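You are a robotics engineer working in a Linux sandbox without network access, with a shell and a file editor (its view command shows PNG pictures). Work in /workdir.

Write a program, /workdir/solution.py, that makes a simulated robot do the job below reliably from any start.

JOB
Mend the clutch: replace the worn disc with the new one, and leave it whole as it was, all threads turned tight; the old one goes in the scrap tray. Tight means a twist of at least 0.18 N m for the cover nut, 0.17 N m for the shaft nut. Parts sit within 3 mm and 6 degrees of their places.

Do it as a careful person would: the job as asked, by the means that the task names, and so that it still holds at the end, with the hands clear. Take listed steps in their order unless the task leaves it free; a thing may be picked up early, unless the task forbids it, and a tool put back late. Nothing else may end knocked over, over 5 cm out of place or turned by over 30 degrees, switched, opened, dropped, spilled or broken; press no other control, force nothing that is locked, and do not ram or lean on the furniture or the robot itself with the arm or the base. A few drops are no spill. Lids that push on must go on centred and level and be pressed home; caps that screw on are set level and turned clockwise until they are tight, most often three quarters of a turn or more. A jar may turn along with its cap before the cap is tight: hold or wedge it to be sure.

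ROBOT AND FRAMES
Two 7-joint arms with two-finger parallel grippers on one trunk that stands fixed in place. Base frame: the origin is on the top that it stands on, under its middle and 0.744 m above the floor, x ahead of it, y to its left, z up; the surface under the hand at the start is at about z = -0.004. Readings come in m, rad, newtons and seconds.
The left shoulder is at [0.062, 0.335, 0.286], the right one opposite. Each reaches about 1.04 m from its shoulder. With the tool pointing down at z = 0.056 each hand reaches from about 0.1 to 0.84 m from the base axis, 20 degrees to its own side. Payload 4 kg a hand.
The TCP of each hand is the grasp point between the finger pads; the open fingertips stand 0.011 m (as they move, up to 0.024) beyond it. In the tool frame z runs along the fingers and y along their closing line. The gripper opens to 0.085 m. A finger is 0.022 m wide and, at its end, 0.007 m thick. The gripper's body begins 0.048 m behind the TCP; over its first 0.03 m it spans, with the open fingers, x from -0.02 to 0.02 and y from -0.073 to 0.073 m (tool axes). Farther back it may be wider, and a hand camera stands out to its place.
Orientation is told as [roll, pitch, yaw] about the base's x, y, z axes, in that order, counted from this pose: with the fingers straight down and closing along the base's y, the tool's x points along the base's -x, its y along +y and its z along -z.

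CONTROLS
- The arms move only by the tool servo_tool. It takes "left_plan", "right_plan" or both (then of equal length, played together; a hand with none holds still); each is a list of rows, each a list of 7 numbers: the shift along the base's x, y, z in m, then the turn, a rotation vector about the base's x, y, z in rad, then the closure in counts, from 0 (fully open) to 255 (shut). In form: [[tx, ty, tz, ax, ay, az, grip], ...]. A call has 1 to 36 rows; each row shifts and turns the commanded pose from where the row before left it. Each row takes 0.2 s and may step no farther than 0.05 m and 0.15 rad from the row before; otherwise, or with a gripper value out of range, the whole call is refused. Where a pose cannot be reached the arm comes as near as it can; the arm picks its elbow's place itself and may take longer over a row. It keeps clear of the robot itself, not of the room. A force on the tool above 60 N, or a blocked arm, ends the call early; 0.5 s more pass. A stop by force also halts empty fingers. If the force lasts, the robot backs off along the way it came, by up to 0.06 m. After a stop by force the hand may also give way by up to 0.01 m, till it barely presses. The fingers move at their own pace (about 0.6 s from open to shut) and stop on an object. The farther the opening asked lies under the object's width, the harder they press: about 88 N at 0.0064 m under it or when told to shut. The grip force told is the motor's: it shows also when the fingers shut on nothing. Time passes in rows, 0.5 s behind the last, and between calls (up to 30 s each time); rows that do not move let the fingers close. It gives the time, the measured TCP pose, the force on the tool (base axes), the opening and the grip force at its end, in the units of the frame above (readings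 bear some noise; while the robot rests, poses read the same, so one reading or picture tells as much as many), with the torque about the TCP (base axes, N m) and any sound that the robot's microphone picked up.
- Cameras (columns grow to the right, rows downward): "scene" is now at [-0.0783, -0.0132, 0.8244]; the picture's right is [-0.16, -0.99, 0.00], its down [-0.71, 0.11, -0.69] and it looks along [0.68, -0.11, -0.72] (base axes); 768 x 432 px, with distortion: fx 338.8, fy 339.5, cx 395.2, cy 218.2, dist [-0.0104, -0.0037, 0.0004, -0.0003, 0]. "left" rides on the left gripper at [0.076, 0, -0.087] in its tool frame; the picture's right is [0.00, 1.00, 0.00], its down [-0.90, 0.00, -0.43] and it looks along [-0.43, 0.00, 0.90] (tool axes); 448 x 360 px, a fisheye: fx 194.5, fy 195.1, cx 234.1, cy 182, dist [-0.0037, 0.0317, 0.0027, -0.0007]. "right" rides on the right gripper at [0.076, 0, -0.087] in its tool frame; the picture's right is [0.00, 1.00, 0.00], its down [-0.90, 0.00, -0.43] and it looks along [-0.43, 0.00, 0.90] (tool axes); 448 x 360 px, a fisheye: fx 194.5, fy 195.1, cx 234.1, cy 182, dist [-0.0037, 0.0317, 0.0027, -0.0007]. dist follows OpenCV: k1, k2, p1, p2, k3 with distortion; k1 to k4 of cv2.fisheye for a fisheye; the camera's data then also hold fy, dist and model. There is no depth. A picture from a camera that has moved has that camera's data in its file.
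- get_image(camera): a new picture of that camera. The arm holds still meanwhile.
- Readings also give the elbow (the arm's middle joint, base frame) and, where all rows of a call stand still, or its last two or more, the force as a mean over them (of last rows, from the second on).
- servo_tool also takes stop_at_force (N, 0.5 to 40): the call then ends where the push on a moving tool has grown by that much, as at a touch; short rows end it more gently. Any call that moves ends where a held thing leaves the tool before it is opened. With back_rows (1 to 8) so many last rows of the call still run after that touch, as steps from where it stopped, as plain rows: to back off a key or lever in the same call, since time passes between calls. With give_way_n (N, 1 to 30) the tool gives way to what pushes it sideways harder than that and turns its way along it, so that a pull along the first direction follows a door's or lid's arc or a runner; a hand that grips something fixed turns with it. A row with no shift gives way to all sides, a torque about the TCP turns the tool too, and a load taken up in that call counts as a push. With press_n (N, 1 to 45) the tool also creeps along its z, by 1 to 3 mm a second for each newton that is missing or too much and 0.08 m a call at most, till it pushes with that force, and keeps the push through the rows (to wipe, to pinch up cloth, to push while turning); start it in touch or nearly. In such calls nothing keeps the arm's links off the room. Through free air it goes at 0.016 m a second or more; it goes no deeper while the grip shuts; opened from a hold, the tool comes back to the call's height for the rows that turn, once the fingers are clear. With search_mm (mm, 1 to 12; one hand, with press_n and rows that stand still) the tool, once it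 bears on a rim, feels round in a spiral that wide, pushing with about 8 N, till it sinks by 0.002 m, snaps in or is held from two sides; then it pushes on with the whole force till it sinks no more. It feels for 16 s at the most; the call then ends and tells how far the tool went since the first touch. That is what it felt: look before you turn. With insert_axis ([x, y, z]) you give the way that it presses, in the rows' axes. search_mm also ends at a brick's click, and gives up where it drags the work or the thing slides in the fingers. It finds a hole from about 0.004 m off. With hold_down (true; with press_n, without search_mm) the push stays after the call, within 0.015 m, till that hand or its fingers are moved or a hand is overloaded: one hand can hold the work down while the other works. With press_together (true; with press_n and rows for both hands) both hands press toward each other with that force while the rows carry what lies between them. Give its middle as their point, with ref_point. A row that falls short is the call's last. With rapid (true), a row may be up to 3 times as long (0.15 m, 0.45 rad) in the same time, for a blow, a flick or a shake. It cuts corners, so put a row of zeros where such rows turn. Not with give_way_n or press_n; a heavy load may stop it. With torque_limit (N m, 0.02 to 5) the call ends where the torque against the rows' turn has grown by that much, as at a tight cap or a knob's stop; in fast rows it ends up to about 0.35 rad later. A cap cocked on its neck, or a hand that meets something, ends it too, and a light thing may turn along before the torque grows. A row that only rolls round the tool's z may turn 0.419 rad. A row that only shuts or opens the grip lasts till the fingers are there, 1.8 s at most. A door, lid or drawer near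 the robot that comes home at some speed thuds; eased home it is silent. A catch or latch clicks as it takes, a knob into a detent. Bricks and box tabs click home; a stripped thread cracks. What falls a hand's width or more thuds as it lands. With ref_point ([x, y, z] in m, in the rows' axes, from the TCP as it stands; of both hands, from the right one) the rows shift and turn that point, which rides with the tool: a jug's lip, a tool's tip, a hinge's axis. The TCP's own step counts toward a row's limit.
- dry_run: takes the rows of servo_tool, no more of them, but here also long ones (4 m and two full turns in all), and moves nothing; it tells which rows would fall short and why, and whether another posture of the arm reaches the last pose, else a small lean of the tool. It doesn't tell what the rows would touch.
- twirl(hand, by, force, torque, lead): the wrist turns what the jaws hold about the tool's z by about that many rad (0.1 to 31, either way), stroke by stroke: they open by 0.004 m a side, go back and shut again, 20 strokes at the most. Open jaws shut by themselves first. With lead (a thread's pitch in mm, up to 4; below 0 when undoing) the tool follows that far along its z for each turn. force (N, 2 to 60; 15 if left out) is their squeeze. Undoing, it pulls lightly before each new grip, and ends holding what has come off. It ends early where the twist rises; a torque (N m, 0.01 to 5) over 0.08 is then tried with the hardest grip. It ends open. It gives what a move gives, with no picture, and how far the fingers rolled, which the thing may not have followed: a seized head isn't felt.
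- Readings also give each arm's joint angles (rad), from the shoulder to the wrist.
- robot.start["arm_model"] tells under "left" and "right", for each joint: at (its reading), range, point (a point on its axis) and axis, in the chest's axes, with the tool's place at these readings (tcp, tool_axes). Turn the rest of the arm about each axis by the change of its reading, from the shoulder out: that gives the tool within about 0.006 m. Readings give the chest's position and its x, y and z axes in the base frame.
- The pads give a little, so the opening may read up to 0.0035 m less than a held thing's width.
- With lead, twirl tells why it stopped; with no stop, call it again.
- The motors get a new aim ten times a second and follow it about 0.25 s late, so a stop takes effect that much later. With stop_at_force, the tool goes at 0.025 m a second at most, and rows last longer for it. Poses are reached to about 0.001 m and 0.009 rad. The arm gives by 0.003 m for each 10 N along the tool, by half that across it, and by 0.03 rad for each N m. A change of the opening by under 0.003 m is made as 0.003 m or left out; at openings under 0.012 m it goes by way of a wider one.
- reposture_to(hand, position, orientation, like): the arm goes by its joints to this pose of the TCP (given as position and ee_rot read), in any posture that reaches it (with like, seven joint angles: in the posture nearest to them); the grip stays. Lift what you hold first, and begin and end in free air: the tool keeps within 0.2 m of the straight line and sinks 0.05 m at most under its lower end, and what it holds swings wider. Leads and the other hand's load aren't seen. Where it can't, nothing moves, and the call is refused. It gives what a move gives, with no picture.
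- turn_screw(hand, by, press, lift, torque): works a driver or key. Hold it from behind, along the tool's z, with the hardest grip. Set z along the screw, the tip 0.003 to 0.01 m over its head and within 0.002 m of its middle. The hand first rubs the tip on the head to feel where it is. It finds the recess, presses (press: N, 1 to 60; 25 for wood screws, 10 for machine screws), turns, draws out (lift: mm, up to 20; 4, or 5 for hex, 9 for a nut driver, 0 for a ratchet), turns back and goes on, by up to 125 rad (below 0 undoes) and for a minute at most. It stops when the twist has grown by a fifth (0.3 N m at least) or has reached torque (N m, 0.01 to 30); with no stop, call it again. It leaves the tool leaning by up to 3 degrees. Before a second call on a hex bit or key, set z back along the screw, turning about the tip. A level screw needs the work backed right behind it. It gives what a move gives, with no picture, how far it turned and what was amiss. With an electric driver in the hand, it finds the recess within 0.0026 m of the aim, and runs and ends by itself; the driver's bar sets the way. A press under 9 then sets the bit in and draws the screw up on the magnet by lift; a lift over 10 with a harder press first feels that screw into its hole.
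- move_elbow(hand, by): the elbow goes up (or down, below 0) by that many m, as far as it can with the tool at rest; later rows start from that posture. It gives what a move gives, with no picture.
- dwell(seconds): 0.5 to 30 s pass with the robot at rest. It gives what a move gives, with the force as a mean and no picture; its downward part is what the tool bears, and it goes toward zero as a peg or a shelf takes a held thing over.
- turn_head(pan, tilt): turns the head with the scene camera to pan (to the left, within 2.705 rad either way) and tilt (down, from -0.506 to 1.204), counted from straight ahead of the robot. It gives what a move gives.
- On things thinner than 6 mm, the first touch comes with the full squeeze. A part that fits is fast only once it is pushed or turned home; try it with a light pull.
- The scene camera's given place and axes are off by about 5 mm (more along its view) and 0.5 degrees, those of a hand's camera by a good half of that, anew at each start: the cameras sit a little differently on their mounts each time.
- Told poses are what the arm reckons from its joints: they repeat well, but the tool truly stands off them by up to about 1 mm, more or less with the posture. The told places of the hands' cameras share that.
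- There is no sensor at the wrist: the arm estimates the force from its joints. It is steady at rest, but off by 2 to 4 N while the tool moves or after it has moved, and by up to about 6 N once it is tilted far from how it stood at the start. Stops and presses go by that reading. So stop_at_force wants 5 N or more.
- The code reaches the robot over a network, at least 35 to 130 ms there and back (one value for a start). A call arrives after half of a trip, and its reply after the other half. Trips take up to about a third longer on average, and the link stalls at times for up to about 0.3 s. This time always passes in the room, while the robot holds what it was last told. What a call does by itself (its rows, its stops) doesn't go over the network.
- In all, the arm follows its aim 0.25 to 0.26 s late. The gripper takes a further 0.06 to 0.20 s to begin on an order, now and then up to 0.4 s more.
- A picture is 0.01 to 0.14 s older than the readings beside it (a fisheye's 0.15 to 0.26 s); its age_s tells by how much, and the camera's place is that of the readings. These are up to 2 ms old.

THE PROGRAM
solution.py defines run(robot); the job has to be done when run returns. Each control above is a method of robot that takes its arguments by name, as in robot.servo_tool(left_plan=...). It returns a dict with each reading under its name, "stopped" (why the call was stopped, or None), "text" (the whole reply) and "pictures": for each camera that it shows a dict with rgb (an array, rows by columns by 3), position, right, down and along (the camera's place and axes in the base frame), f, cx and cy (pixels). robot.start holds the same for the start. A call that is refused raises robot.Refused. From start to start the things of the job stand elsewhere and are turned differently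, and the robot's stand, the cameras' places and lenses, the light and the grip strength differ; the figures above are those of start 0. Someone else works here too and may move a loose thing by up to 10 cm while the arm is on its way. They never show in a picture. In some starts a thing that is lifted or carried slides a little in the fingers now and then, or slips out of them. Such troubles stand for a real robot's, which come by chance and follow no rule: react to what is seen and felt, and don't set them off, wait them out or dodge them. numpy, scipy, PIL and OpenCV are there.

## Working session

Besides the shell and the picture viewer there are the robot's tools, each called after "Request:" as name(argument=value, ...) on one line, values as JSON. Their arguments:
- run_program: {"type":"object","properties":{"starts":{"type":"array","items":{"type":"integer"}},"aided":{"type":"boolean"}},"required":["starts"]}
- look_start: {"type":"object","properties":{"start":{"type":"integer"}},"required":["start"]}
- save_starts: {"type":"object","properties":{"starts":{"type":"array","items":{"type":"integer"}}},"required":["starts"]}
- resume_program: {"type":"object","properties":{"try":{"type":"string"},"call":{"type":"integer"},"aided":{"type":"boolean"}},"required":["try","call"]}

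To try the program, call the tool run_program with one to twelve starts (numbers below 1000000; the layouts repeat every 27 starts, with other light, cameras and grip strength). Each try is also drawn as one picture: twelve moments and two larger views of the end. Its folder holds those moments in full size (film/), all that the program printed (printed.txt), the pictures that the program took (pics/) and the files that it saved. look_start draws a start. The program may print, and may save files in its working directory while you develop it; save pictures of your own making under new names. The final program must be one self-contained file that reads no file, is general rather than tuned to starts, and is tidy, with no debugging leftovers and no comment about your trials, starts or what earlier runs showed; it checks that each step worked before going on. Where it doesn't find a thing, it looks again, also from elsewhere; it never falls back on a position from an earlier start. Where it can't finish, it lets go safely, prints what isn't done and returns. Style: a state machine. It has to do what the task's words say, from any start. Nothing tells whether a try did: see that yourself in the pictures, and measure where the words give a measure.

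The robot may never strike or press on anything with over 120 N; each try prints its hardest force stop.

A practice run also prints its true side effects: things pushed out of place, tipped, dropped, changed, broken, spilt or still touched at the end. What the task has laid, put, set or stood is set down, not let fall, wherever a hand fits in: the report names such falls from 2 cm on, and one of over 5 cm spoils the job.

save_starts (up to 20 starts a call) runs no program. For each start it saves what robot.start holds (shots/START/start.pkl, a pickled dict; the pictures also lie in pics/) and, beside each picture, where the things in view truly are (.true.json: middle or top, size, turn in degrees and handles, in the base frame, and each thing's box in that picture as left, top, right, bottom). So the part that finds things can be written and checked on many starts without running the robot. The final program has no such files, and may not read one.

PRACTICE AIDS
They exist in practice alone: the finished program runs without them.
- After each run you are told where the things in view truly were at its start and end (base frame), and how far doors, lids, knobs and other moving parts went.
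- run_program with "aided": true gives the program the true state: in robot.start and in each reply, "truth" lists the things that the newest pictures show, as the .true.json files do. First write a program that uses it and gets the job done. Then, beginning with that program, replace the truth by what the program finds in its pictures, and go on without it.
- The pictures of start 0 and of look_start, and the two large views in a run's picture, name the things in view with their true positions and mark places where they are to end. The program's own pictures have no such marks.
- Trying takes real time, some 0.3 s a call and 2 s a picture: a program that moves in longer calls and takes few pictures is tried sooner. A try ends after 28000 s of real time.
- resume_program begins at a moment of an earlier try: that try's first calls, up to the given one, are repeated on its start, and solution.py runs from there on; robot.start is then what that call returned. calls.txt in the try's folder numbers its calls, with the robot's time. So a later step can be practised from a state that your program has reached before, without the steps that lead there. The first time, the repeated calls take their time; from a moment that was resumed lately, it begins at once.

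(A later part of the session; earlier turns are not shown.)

View /workdir/v/a.png

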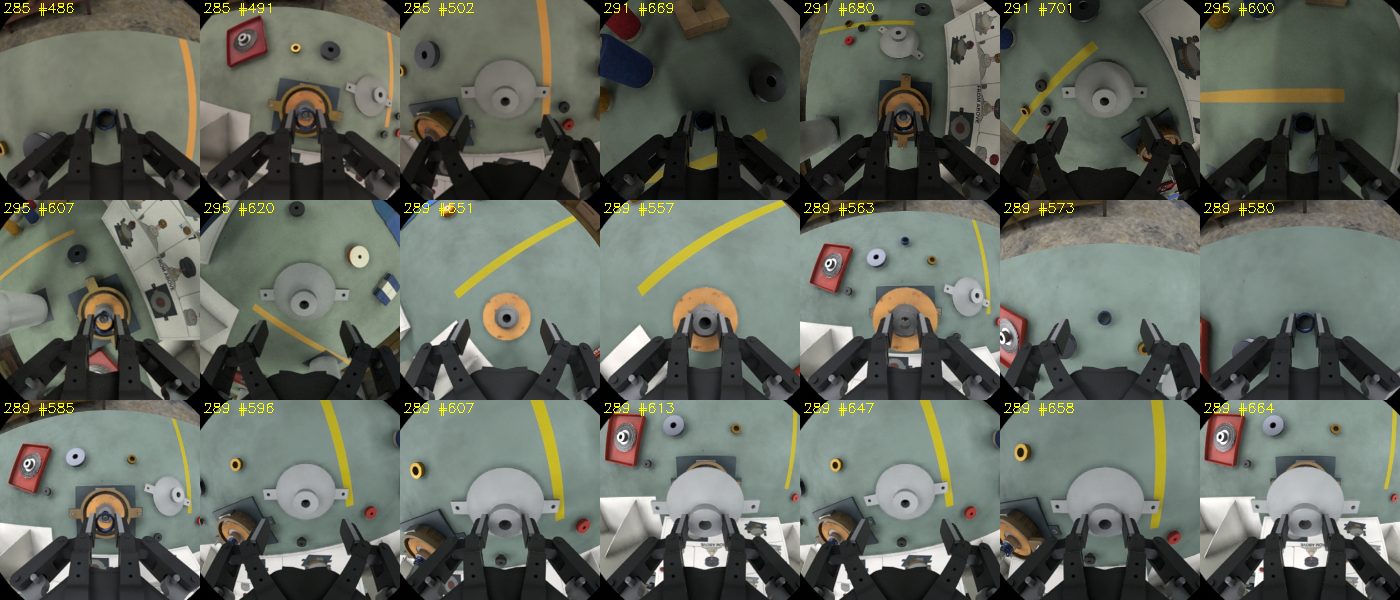

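Request:
run_program(starts=[296,299,300,301,302,303,304,305,307,308,309,310])

```text
start 296: the program ran to its end; ended at 1735 s after 939 calls; force stops 0; side effects: none; picture: runs/046_start296/film.png
truly, at the start (base frame, m): new disc middle [0.768, -0.103, 0.005], turned 145.0 degrees; clutch cover middle [0.686, -0.308, 0.065], turned 94.0 degrees; belt pulley middle [0.686, -0.308, 0.109], turned 94.0 degrees; cover nut middle [0.691, -0.384, 0.058], turned 117.0 degrees; cover nut middle [0.68, -0.231, 0.057], turned 94.0 degrees; shaft nut middle [0.686, -0.308, 0.126], turned -34.0 degrees; scrap tray top [0.835, 0.149, -0.001], turned 59.0 degrees; leaflet middle [0.465, -0.391, 0.125], turned 96.0 degrees; leaflet middle [0.519, 0.052, 0.125], turned -86.0 degrees; tension nut middle [0.308, -0.349, 0.012], turned -86.0 degrees; tension nut middle [0.304, -0.288, 0.012], turned -86.0 degrees; tension nut middle [0.313, -0.41, 0.012], turned -86.0 degrees; beehive spring middle [0.248, -0.353, 0.012], turned -86.0 degrees; beehive spring middle [0.243, -0.292, 0.012], turned -86.0 degrees; beehive spring middle [0.252, -0.414, 0.012], turned -86.0 degrees; spring board middle [0.248, -0.353, -0.001], turned -86.0 degrees
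truly, at the end (base frame, m): new disc middle [0.686, -0.308, 0.04], turned 114.0 degrees; clutch spring middle [0.686, -0.308, 0.059], turned 94.0 degrees; clutch cover middle [0.686, -0.308, 0.065], turned 94.0 degrees; belt pulley middle [0.686, -0.308, 0.109], turned 94.0 degrees; cover nut middle [0.691, -0.384, 0.057], turned -83.0 degrees; cover nut middle [0.68, -0.231, 0.057], turned -115.0 degrees; shaft nut middle [0.686, -0.308, 0.125], turned 152.0 degrees; worn disc middle [0.836, 0.151, 0.009], turned 126.0 degrees; scrap tray top [0.835, 0.149, -0.001], turned 59.0 degrees; leaflet middle [0.296, 0.958, 0.125], turned -86.0 degrees; leaflet middle [0.46, -0.835, 0.125], turned -86.0 degrees; waistband patch middle [0.286, -0.709, 0.012], turned -86.0 degrees; pocket sample middle [0.188, -0.716, 0.012], turned -86.0 degrees; trims board middle [0.245, -0.92, 0.012], turned -86.0 degrees
pick_up shaft nut: it is not where it was
The new disc is in, the nuts are tight and the worn disc lies in the scrap tray.

start 299: the program ran to its end; ended at 1489 s after 833 calls; force stops 0; side effects: none; picture: runs/046_start299/film.png
truly, at the start (base frame, m): new disc middle [0.969, 0.155, 0.004], turned -82.0 degrees; clutch cover middle [0.658, -0.284, 0.062], turned 85.0 degrees; belt pulley middle [0.658, -0.284, 0.105], turned 85.0 degrees; cover nut middle [0.651, -0.359, 0.056], turned 143.0 degrees; cover nut middle [0.664, -0.209, 0.056], turned -32.0 degrees; shaft nut middle [0.658, -0.284, 0.122], turned -128.0 degrees; leaflet middle [0.547, 0.096, 0.123], turned -95.0 degrees; felt washer middle [0.318, 0.177, 0.013], turned -95.0 degrees; tension disc middle [0.255, 0.182, 0.013], turned -95.0 degrees; felt washer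 middle [0.323, 0.24, 0.013], turned -95.0 degrees; leaflet middle [0.457, -0.336, 0.123], turned 82.0 degrees; eyelet bar middle [0.319, -0.015, 0.003], turned -95.0 degrees; tension disc middle [0.26, 0.245, 0.013], turned -95.0 degrees; tension nut middle [0.283, -0.208, 0.009], turned -95.0 degrees; tension disc middle [0.192, 0.188, 0.013], turned -95.0 degrees; tension nut middle [0.278, -0.268, 0.009], turned -95.0 degrees
truly, at the end (base frame, m): new disc middle [0.658, -0.285, 0.038], turned -162.0 degrees; clutch cover middle [0.658, -0.284, 0.062], turned 85.0 degrees; belt pulley middle [0.658, -0.284, 0.105], turned 84.0 degrees; cover nut middle [0.651, -0.359, 0.055], turned -106.0 degrees; cover nut middle [0.664, -0.209, 0.055], turned -45.0 degrees; shaft nut middle [0.658, -0.284, 0.122], turned -12.0 degrees; worn disc middle [0.781, 0.068, 0.008], turned 124.0 degrees; scrap tray top [0.782, 0.068, -0.003], turned 36.0 degrees; leaflet middle [0.355, -0.771, 0.123], turned -95.0 degrees; leaflet middle [0.464, 1.026, 0.123], turned -95.0 degrees; trims board middle [0.129, -0.822, 0.013], turned -95.0 degrees
pick_up new disc: the left arm could not go on
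recover new disc: the left arm could not go on
recover new disc: the left arm could not go on
The new disc is in, the nuts are tight and the worn disc lies in the scrap tray.

start 300: the program ran to its end; ended at 1744 s after 955 calls; force stops 0; side effects: none; picture: runs/046_start300/film.png
truly, at the start (base frame, m): new disc middle [0.867, 0.195, 0.004], turned 84.0 degrees; clutch cover middle [0.676, -0.276, 0.063], turned 85.0 degrees; belt pulley middle [0.676, -0.276, 0.107], turned 85.0 degrees; cover nut middle [0.669, -0.351, 0.056], turned 85.0 degrees; cover nut middle [0.682, -0.201, 0.056], turned 85.0 degrees; shaft nut middle [0.676, -0.276, 0.125], turned -84.0 degrees; scrap tray top [0.789, -0.079, -0.002], turned 134.0 degrees; leaflet middle [0.457, -0.327, 0.133], turned 85.0 degrees; leaflet middle [0.566, 0.105, 0.133], turned -95.0 degrees; tension nut middle [0.288, -0.316, 0.01], turned -95.0 degrees; tension nut middle [0.293, -0.258, 0.01], turned -95.0 degrees; tension nut middle [0.298, -0.201, 0.01], turned -95.0 degrees; felt washer middle [0.336, 0.188, 0.014], turned -95.0 degrees; eyelet bar middle [0.337, -0.006, 0.004], turned -95.0 degrees; beehive spring middle [0.231, -0.311, 0.011], turned -95.0 degrees; beehive spring middle [0.236, -0.253, 0.011], turned -95.0 degrees
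truly, at the end (base frame, m): new disc middle [0.676, -0.276, 0.038], turned -9.0 degrees; clutch cover middle [0.676, -0.276, 0.063], turned 85.0 degrees; belt pulley middle [0.676, -0.276, 0.106], turned 85.0 degrees; cover nut middle [0.669, -0.351, 0.056], turned 55.0 degrees; cover nut middle [0.682, -0.201, 0.056], turned 66.0 degrees; shaft nut middle [0.676, -0.276, 0.123], turned 172.0 degrees; worn disc middle [0.785, -0.08, 0.008], turned 129.0 degrees; scrap tray top [0.789, -0.079, -0.002], turned 134.0 degrees; leaflet middle [0.372, -0.762, 0.133], turned -95.0 degrees; trims board middle [0.146, -0.813, 0.012], turned -95.0 degrees; leaflet middle [0.485, 1.035, 0.133], turned -95.0 degrees
The new disc is in, the nuts are tight and the worn disc lies in the scrap tray.

start 301: the program ran to its end; ended at 1760 s after 991 calls; force stops 0; side effects: none; picture: runs/046_start301/film.png
truly, at the start (base frame, m): clutch cover middle [0.674, -0.267, 0.068], turned 92.0 degrees; belt pulley middle [0.674, -0.267, 0.112], turned 92.0 degrees; cover nut middle [0.676, -0.343, 0.063], turned -168.0 degrees; cover nut middle [0.672, -0.192, 0.061], turned 92.0 degrees; shaft nut middle [0.674, -0.267, 0.128], turned 92.0 degrees; scrap tray top [0.857, -0.043, 0.004], turned 126.0 degrees; leaflet middle [0.523, 0.099, 0.133], turned -88.0 degrees; leaflet middle [0.463, -0.343, 0.133], turned 92.0 degrees; felt washer middle [0.285, 0.155, 0.019], turned -88.0 degrees; felt washer middle [0.284, 0.218, 0.019], turned -88.0 degrees; tension nut middle [0.292, -0.292, 0.015], turned -88.0 degrees; eyelet bar middle [0.308, -0.037, 0.009], turned -88.0 degrees; tension nut middle [0.291, -0.235, 0.015], turned -88.0 degrees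; tension disc middle [0.223, 0.154, 0.019], turned -88.0 degrees; tension nut middle [0.294, -0.35, 0.015], turned -88.0 degrees; felt washer middle [0.282, 0.28, 0.019], turned -88.0 degrees
truly, at the end (base frame, m): new disc middle [0.675, -0.267, 0.044], turned 152.0 degrees; clutch cover middle [0.675, -0.267, 0.068], turned 91.0 degrees; belt pulley middle [0.674, -0.267, 0.112], turned 92.0 degrees; cover nut middle [0.676, -0.343, 0.061], turned -30.0 degrees; cover nut middle [0.672, -0.192, 0.061], turned 162.0 degrees; shaft nut middle [0.674, -0.267, 0.128], turned 36.0 degrees; worn disc middle [0.857, -0.044, 0.014], turned 90.0 degrees; scrap tray top [0.857, -0.043, 0.004], turned 126.0 degrees; leaflet middle [0.427, -0.784, 0.133], turned -88.0 degrees; leaflet middle [0.339, 1.014, 0.133], turned -88.0 degrees; trims board middle [0.208, -0.86, 0.019], turned -88.0 degrees; leaflet middle [0.383, 0.575, 0.133], turned 92.0 degrees; waistband patch middle [0.256, -0.651, 0.018], turned -88.0 degrees; pocket sample middle [0.161, -0.653, 0.018], turned -88.0 degrees
pick_up spacer: the fingers did not find it
fit pulley: it slipped out of the fingers
The new disc is in, the nuts are tight and the worn disc lies in the scrap tray.

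start 302: the program ran to its end; ended at 1633 s after 907 calls; force stops 0; side effects: none; picture: runs/046_start302/film.png
truly, at the start (base frame, m): clutch cover middle [0.677, -0.226, 0.061], turned 92.0 degrees; belt pulley middle [0.677, -0.226, 0.105], turned 92.0 degrees; cover nut middle [0.679, -0.303, 0.055], turned -143.0 degrees; cover nut middle [0.675, -0.149, 0.055], turned -162.0 degrees; shaft nut middle [0.677, -0.226, 0.122], turned 92.0 degrees; scrap tray top [0.902, -0.092, -0.006], turned 125.0 degrees; leaflet middle [0.525, 0.14, 0.129], turned -88.0 degrees; felt washer middle [0.281, 0.201, 0.008], turned -88.0 degrees; leaflet middle [0.465, -0.302, 0.129], turned 92.0 degrees; eyelet bar middle [0.31, 0.003, 0.0], turned -88.0 degrees; felt washer middle [0.279, 0.258, 0.008], turned -88.0 degrees; tension nut middle [0.293, -0.195, 0.006], turned -88.0 degrees; tension nut middle [0.295, -0.252, 0.006], turned -88.0 degrees; tension disc middle [0.224, 0.2, 0.008], turned -88.0 degrees; beehive spring middle [0.236, -0.196, 0.006], turned -88.0 degrees; beehive spring middle [0.237, -0.254, 0.006], turned -88.0 degrees
truly, at the end (base frame, m): new disc middle [0.677, -0.226, 0.035], turned -143.0 degrees; clutch cover middle [0.677, -0.226, 0.061], turned 91.0 degrees; belt pulley middle [0.677, -0.226, 0.105], turned 92.0 degrees; cover nut middle [0.679, -0.303, 0.053], turned 79.0 degrees; cover nut middle [0.675, -0.149, 0.053], turned 120.0 degrees; shaft nut middle [0.677, -0.226, 0.122], turned 141.0 degrees; worn disc middle [0.903, -0.099, 0.005], turned 83.0 degrees; scrap tray top [0.902, -0.092, -0.006], turned 125.0 degrees; leaflet middle [0.431, -0.743, 0.129], turned -88.0 degrees; leaflet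 middle [0.383, 0.616, 0.129], turned 92.0 degrees; leaflet middle [0.338, 1.055, 0.129], turned -88.0 degrees; trims board middle [0.212, -0.82, 0.009], turned -88.0 degrees
The new disc is in, the nuts are tight and the worn disc lies in the scrap tray.

start 303: the program ran to its end; ended at 1945 s after 1079 calls; force stops 0; side effects: none; picture: runs/046_start303/film.png
truly, at the start (base frame, m): new disc middle [0.868, -0.058, 0.005], turned 128.0 degrees; clutch cover middle [0.677, -0.23, 0.062], turned 90.0 degrees; belt pulley middle [0.677, -0.23, 0.105], turned 90.0 degrees; cover nut middle [0.677, -0.304, 0.056], turned -80.0 degrees; cover nut middle [0.677, -0.156, 0.056], turned 97.0 degrees; shaft nut middle [0.677, -0.23, 0.122], turned 157.0 degrees; leaflet middle [0.463, -0.3, 0.133], turned 90.0 degrees; tension nut middle [0.298, -0.245, 0.011], turned -90.0 degrees; tension nut middle [0.298, -0.184, 0.011], turned -90.0 degrees; tension nut middle [0.298, -0.306, 0.011], turned -90.0 degrees; leaflet middle [0.536, 0.14, 0.133], turned -90.0 degrees; beehive spring middle [0.237, -0.245, 0.013], turned -90.0 degrees; beehive spring middle [0.237, -0.184, 0.013], turned -90.0 degrees; beehive spring middle [0.237, -0.306, 0.013], turned -90.0 degrees; spring board middle [0.237, -0.245, -0.001], turned -90.0 degrees; eyelet bar middle [0.317, 0.01, 0.004], turned -90.0 degrees
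truly, at the end (base frame, m): new disc middle [0.677, -0.23, 0.038], turned 134.0 degrees; clutch spring middle [0.677, -0.23, 0.057], turned 90.0 degrees; clutch cover middle [0.678, -0.23, 0.062], turned 90.0 degrees; belt pulley middle [0.677, -0.23, 0.105], turned 89.0 degrees; cover nut middle [0.677, -0.304, 0.055], turned -12.0 degrees; cover nut middle [0.677, -0.156, 0.055], turned 159.0 degrees; shaft nut middle [0.677, -0.23, 0.121], turned -121.0 degrees; worn disc middle [0.847, 0.279, 0.009], turned 126.0 degrees; scrap tray top [0.849, 0.277, -0.001], turned 70.0 degrees; leaflet middle [0.416, -0.74, 0.133], turned -90.0 degrees; leaflet middle [0.408, 0.62, 0.133], turned 90.0 degrees; trims board middle [0.195, -0.81, 0.013], turned -90.0 degrees
pick_up cover: the fingers did not find it
fit spacer: it slipped out of the fingers
pick_up spacer: the fingers did not find it
The new disc is in, the nuts are tight and the worn disc lies in the scrap tray.

start 304: the program ran to its end; ended at 1053 s after 660 calls; force stops 2, the hardest at 72 N; side effects: none; picture: runs/046_start304/film.png
truly, at the start (base frame, m): new disc middle [0.059, -0.202, 0.009], turned 127.0 degrees; clutch cover middle [0.303, 0.179, 0.071], turned -96.0 degrees; belt pulley middle [0.303, 0.179, 0.117], turned -96.0 degrees; cover nut middle [0.311, 0.259, 0.065], turned -84.0 degrees; cover nut middle [0.294, 0.1, 0.064], turned -96.0 degrees; shaft nut middle [0.303, 0.179, 0.135], turned -96.0 degrees; scrap tray top [0.201, -0.021, 0.002], turned -80.0 degrees; leaflet middle [0.406, -0.203, 0.137], turned 84.0 degrees; eyelet bar middle [0.637, -0.096, 0.008], turned 84.0 degrees; leaflet middle [0.522, 0.227, 0.137], turned -96.0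 degrees; scrap tray middle [0.201, -0.021, 0.009], turned -80.0 degrees; felt washer middle [0.639, -0.295, 0.017], turned 84.0 degrees; felt washer middle [0.634, -0.352, 0.017], turned 84.0 degrees; tension disc middle [0.696, -0.301, 0.016], turned 84.0 degrees
truly, at the end (base frame, m): new disc middle [0.059, -0.202, 0.009], turned 127.0 degrees; clutch spring middle [0.121, 0.2, 0.007], turned 30.0 degrees; clutch cover middle [0.3, 0.4, 0.023], turned -75.0 degrees; spacer collar middle [0.16, 0.16, 0.004], turned -49.0 degrees; belt pulley middle [0.18, -0.16, 0.007], turned 156.0 degrees; cover nut middle [0.381, 0.58, 0.009], turned 8.0 degrees; cover nut middle [0.34, 0.54, 0.009], turned 50.0 degrees; shaft nut middle [0.16, 0.1, 0.006], turned 52.0 degrees; worn disc middle [0.202, -0.02, 0.013], turned 123.0 degrees; scrap tray top [0.201, -0.021, 0.002], turned -80.0 degrees; square mast middle [0.339, 0.657, 0.114], turned -96.0 degrees; mast block middle [0.35, 0.657, 0.013], turned -96.0 degrees; overlock cone middle [0.245, 0.708, 0.049], turned -96.0 degrees; overlock cone middle [0.236, 0.618, 0.049], turned -96.0 degrees; overlock cone middle [0.156, 0.717, 0.049], turned -96.0 degrees; overlock cone middle [0.147, 0.627, 0.049], turned -96.0 degrees
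pick_up new disc: the left arm could not go on
recover new disc: the left arm could not go on
pick_up new disc: the left arm could not go on
pick_up new disc: the left arm could not go on
recover new disc: the left arm could not go on
pick_up new disc: it is not where it was
pick_up new disc: the left arm could not go on
recover new disc: the left arm could not go on
pick_up new disc: the left arm could not go on
recover new disc: the left arm could not go on
pick_up new disc: the left arm could not go on
pick_up new disc: the fingers did not find it
pick_up new disc: the left arm could not go on
Not done: the new disc is not fitted; the spring is not fitted; the cover is not fitted; the cover nut is not fitted; the cover nut is not fitted; the spacer is not fitted; the pulley is not fitted; the shaft nut is not fitted
give_up new disc: the left arm could not go on

start 305: the program ran to its end; ended at 1568 s after 871 calls; force stops 0; side effects: none; picture: runs/046_start305/film.png
truly, at the start (base frame, m): new disc middle [0.842, -0.157, 0.006], turned -106.0 degrees; clutch cover middle [0.656, -0.318, 0.064], turned 83.0 degrees; belt pulley middle [0.656, -0.318, 0.106], turned 83.0 degrees; cover nut middle [0.647, -0.391, 0.057], turned -31.0 degrees; cover nut middle [0.665, -0.244, 0.058], turned 118.0 degrees; shaft nut middle [0.656, -0.318, 0.124], turned 95.0 degrees; leaflet middle [0.433, -0.361, 0.127], turned 79.0 degrees; tension nut middle [0.277, -0.287, 0.014], turned -97.0 degrees; leaflet middle [0.56, 0.066, 0.127], turned -97.0 degrees; tension nut middle [0.285, -0.227, 0.014], turned -97.0 degrees; tension nut middle [0.27, -0.347, 0.014], turned -97.0 degrees; felt washer middle [0.331, 0.16, 0.015], turned -97.0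 degrees; beehive spring middle [0.217, -0.28, 0.015], turned -97.0 degrees; tension disc middle [0.271, 0.167, 0.015], turned -97.0 degrees; beehive spring middle [0.225, -0.22, 0.015], turned -97.0 degrees; beehive spring middle [0.21, -0.34, 0.015], turned -97.0 degrees
truly, at the end (base frame, m): new disc middle [0.655, -0.317, 0.04], turned -117.0 degrees; clutch cover middle [0.656, -0.318, 0.064], turned 83.0 degrees; belt pulley middle [0.655, -0.318, 0.106], turned 83.0 degrees; cover nut middle [0.647, -0.391, 0.057], turned 126.0 degrees; cover nut middle [0.665, -0.244, 0.057], turned -26.0 degrees; shaft nut middle [0.656, -0.318, 0.122], turned -8.0 degrees; worn disc middle [0.852, 0.143, 0.011], turned 132.0 degrees; scrap tray top [0.857, 0.148, 0.001], turned -104.0 degrees; leaflet middle [0.335, -0.793, 0.127], turned -97.0 degrees; square mast middle [0.598, -0.794, 0.115], turned 83.0 degrees; leaflet middle [0.512, 0.999, 0.127], turned -97.0 degrees
The new disc is in, the nuts are tight and the worn disc lies in the scrap tray.

start 307: the program ran to its end; ended at 1833 s after 1032 calls; force stops 0; side effects: none; picture: runs/046_start307/film.png
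truly, at the start (base frame, m): new disc middle [0.922, -0.156, 0.007], turned 69.0 degrees; clutch cover middle [0.692, -0.326, 0.065], turned 95.0 degrees; belt pulley middle [0.692, -0.326, 0.107], turned 95.0 degrees; cover nut middle [0.698, -0.399, 0.059], turned -120.0 degrees; cover nut middle [0.685, -0.252, 0.058], turned 95.0 degrees; shaft nut middle [0.692, -0.326, 0.125], turned -19.0 degrees; leaflet middle [0.519, 0.031, 0.135], turned -85.0 degrees; felt washer middle [0.277, 0.074, 0.017], turned -85.0 degrees; zip sample middle [0.238, -0.652, 0.018], turned -85.0 degrees; button fly sample middle [0.233, -0.591, 0.016], turned -85.0 degrees; felt washer middle [0.272, 0.135, 0.017], turned -85.0 degrees; sample rest middle [0.24, -0.671, 0.006], turned -85.0 degrees; waistband patch middle [0.293, -0.727, 0.016], turned -85.0 degrees; tension disc middle [0.216, 0.068, 0.017], turned -85.0 degrees; pocket sample middle [0.205, -0.734, 0.016], turned -85.0 degrees; felt washer middle [0.267, 0.196, 0.017], turned -85.0 degrees
truly, at the end (base frame, m): new disc middle [0.692, -0.325, 0.041], turned 73.0 degrees; clutch cover middle [0.692, -0.325, 0.065], turned 95.0 degrees; belt pulley middle [0.692, -0.325, 0.107], turned 95.0 degrees; cover nut middle [0.698, -0.399, 0.058], turned 0.0 degrees; cover nut middle [0.685, -0.252, 0.058], turned 150.0 degrees; shaft nut middle [0.692, -0.326, 0.123], turned 127.0 degrees; worn disc middle [0.781, 0.231, 0.012], turned 119.0 degrees; scrap tray top [0.779, 0.233, 0.002], turned 95.0 degrees; leaflet middle [0.28, 0.934, 0.135], turned -85.0 degrees; leaflet middle [0.476, -0.856, 0.135], turned -85.0 degrees; waistband patch middle [0.293, -0.727, 0.016], turned -85.0 degrees; pocket sample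 middle [0.205, -0.734, 0.016], turned -85.0 degrees; trims board middle [0.262, -0.945, 0.016], turned -85.0 degrees; zip sample middle [0.238, -0.652, 0.018], turned -85.0 degrees; sample rest middle [0.24, -0.671, 0.006], turned -85.0 degrees
The new disc is in, the nuts are tight and the worn disc lies in the scrap tray.

start 308: the program ran to its end; ended at 1855 s after 1041 calls; force stops 0; side effects: none; picture: runs/046_start308/film.png
truly, at the start (base frame, m): clutch cover middle [0.682, -0.25, 0.063], turned 88.0 degrees; belt pulley middle [0.682, -0.25, 0.106], turned 88.0 degrees; cover nut middle [0.679, -0.324, 0.057], turned -110.0 degrees; cover nut middle [0.684, -0.175, 0.056], turned 88.0 degrees; shaft nut middle [0.682, -0.25, 0.122], turned 88.0 degrees; leaflet middle [0.553, 0.125, 0.12], turned -92.0 degrees; leaflet middle [0.479, -0.336, 0.12], turned 85.0 degrees; felt washer middle [0.313, 0.203, 0.013], turned -92.0 degrees; eyelet bar middle [0.33, 0.003, 0.004], turned -92.0 degrees; tension disc middle [0.257, 0.205, 0.012], turned -92.0 degrees; felt washer middle [0.315, 0.258, 0.013], turned -92.0 degrees; tension nut middle [0.297, -0.251, 0.011], turned -92.0 degrees; tension nut middle [0.295, -0.307, 0.011], turned -92.0 degrees; tension disc middle [0.201, 0.207, 0.012], turned -92.0 degrees; tension disc middle [0.259, 0.26, 0.012], turned -92.0 degrees; tension nut middle [0.299, -0.195, 0.011], turned -92.0 degrees
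truly, at the end (base frame, m): new disc middle [0.682, -0.25, 0.039], turned 8.0 degrees; clutch cover middle [0.682, -0.25, 0.063], turned 88.0 degrees; belt pulley middle [0.682, -0.249, 0.106], turned 88.0 degrees; cover nut middle [0.679, -0.324, 0.056], turned 23.0 degrees; cover nut middle [0.684, -0.175, 0.056], turned 144.0 degrees; shaft nut middle [0.682, -0.25, 0.122], turned -9.0 degrees; worn disc middle [0.81, 0.014, 0.009], turned 105.0 degrees; scrap tray top [0.809, 0.015, -0.001], turned 100.0 degrees; leaflet middle [0.403, -0.75, 0.12], turned -92.0 degrees; trims board middle [0.18, -0.813, 0.014], turned -92.0 degrees; leaflet middle [0.425, 1.05, 0.12], turned -92.0 degrees; leaflet middle [0.443, 0.609, 0.12], turned 88.0 degrees
pick_up shaft nut: the fingers did not find it
The new disc is in, the nuts are tight and the worn disc lies in the scrap tray.

start 309: the program ran to its end; ended at 1894 s after 1004 calls; force stops 0; side effects: none; picture: runs/046_start309/film.png
truly, at the start (base frame, m): new disc middle [0.823, 0.218, 0.003], turned -56.0 degrees; clutch cover middle [0.676, -0.249, 0.06], turned 87.0 degrees; belt pulley middle [0.676, -0.249, 0.103], turned 87.0 degrees; cover nut middle [0.672, -0.323, 0.053], turned 87.0 degrees; cover nut middle [0.681, -0.175, 0.053], turned 87.0 degrees; shaft nut middle [0.676, -0.249, 0.12], turned 7.0 degrees; leaflet middle [0.384, -0.742, 0.125], turned -93.0 degrees; waistband patch middle [0.229, -0.596, 0.012], turned -93.0 degrees; leaflet middle [0.557, 0.129, 0.125], turned -93.0 degrees; felt washer middle [0.324, 0.207, 0.012], turned -93.0 degrees; zip sample middle [0.18, -0.503, 0.014], turned -93.0 degrees; pocket sample middle [0.129, -0.59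, 0.012], turned -93.0 degrees; sample rest middle [0.178, -0.524, 0.001], turned -93.0 degrees; tension disc middle [0.263, 0.211, 0.012], turned -93.0 degrees; eyelet bar middle [0.331, 0.013, 0.002], turned -93.0 degrees; felt washer middle [0.328, 0.268, 0.012], turned -93.0 degrees
truly, at the end (base frame, m): new disc middle [0.676, -0.249, 0.036], turned -87.0 degrees; clutch spring middle [0.675, -0.249, 0.055], turned 86.0 degrees; clutch cover middle [0.677, -0.249, 0.06], turned 86.0 degrees; belt pulley middle [0.675, -0.249, 0.103], turned 86.0 degrees; cover nut middle [0.672, -0.323, 0.053], turned -107.0 degrees; cover nut middle [0.681, -0.175, 0.053], turned -104.0 degrees; shaft nut middle [0.676, -0.249, 0.119], turned 111.0 degrees; worn disc middle [0.811, -0.01, 0.006], turned 102.0 degrees; scrap tray top [0.811, -0.012, -0.004], turned 173.0 degrees; leaflet middle [0.384, -0.742, 0.125], turned -93.0 degrees; trims board middle [0.16, -0.799, 0.012], turned -93.0 degrees; leaflet middle [0.459, 0.616, 0.125], turned 87.0 degrees
fit shaft nut: it does not go into place
The new disc is in, the nuts are tight and the worn disc lies in the scrap tray.

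start 310: the program ran to its end; ended at 1666 s after 892 calls; force stops 0; side effects: none; picture: runs/046_start310/film.png
truly, at the start (base frame, m): clutch cover middle [0.653, -0.276, 0.062], turned 88.0 degrees; belt pulley middle [0.653, -0.276, 0.105], turned 88.0 degrees; cover nut middle [0.65, -0.352, 0.055], turned 88.0 degrees; cover nut middle [0.657, -0.201, 0.055], turned 88.0 degrees; shaft nut middle [0.653, -0.276, 0.122], turned 88.0 degrees; scrap tray top [0.786, -0.099, -0.002], turned 174.0 degrees; leaflet middle [0.437, -0.337, 0.132], turned 88.0 degrees; tension nut middle [0.273, -0.275, 0.01], turned -92.0 degrees; tension nut middle [0.27, -0.334, 0.01], turned -92.0 degrees; tension nut middle [0.275, -0.215, 0.01], turned -92.0 degrees; beehive spring middle [0.213, -0.272, 0.011], turned -92.0 degrees; beehive spring middle [0.21, -0.332, 0.011], turned -92.0 degrees; leaflet middle [0.528, 0.099, 0.132], turned -92.0 degrees; beehive spring middle [0.216, -0.213, 0.011], turned -92.0 degrees; spring board middle [0.213, -0.272, -0.002], turned -92.0 degrees; seat bush middle [0.153, -0.27, 0.007], turned -92.0 degrees
truly, at the end (base frame, m): new disc middle [0.654, -0.276, 0.037], turned -161.0 degrees; clutch cover middle [0.653, -0.276, 0.062], turned 88.0 degrees; belt pulley middle [0.653, -0.276, 0.105], turned 87.0 degrees; cover nut middle [0.65, -0.352, 0.055], turned -131.0 degrees; cover nut middle [0.657, -0.201, 0.055], turned 176.0 degrees; shaft nut middle [0.653, -0.276, 0.122], turned 158.0 degrees; worn disc middle [0.788, -0.099, 0.008], turned 100.0 degrees; scrap tray top [0.788, -0.098, -0.002], turned 174.0 degrees; leaflet middle [0.37, -0.775, 0.132], turned -92.0 degrees; leaflet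 middle [0.408, 1.025, 0.132], turned -92.0 degrees; leaflet middle [0.422, 0.584, 0.132], turned 88.0 degrees; trims board middle [0.146, -0.835, 0.011], turned -92.0 degrees
park new disc: it slipped out of the fingers
The new disc is in, the nuts are tight and the worn disc lies in the scrap tray.
```

```bash
cd /workdir && cmp solution.py solution_045.py && grep -vn "servo_tool$" runs/046_start304/calls.txt | tail -42 | cut -c1-200; ls runs/046_start304/pics/*.png | sed 's/.*\///' | sort -n | tail -16 | tr '\n' ' '
```

```text
487:487 785.9 s move_elbow
489:489 788.1 s move_elbow
490:490 788.9 s move_elbow
497:497 797.2 s move_elbow
498:498 798.0 s move_elbow
500:500 802.7 s move_elbow
501:501 810.5 s reposture_to
509:509 820.5 s get_image
516:516 836.9 s move_elbow
518:518 837.6 s get_image
527:527 846.5 s get_image
532:532 862.6 s move_elbow
534:534 866.6 s dwell
536:536 869.8 s dwell
540:540 876.1 s move_elbow
554:554 904.5 s dwell
556:556 907.5 s dwell
560:560 913.4 s move_elbow
562:562 916.8 s move_elbow
564:564 918.6 s move_elbow
566:566 919.4 s get_image
575:575 928.9 s get_image
579:579 934.5 s get_image
582:582 938.5 s move_elbow
584:584 939.2 s get_image
586:586 942.1 s move_elbow
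589:589 946.1 s get_image
594:594 958.0 s dwell
596:596 961.1 s dwell
600:600 967.5 s move_elbow
603:603 972.1 s dwell
605:605 975.1 s dwell
612:612 987.8 s move_elbow
617:617 996.4 s move_elbow
621:621 999.5 s get_image
636:636 1016.8 s get_image
640:640 1020.9 s get_image
644:644 1024.8 s get_image
648:648 1030.9 s get_image
652:652 1035.8 s get_image
657:657 1049.6 s dwell
660:660 1053.3 s dwell
507_left.png 527_left.png 559_left.png 568_left.png 578_left.png 618_left.png 627_left.png 632_left.png 637_left.png 642_left.png 675_left.png 690_left.png 694_left.png 698_left.png 702_left.png 706_left.png 
```

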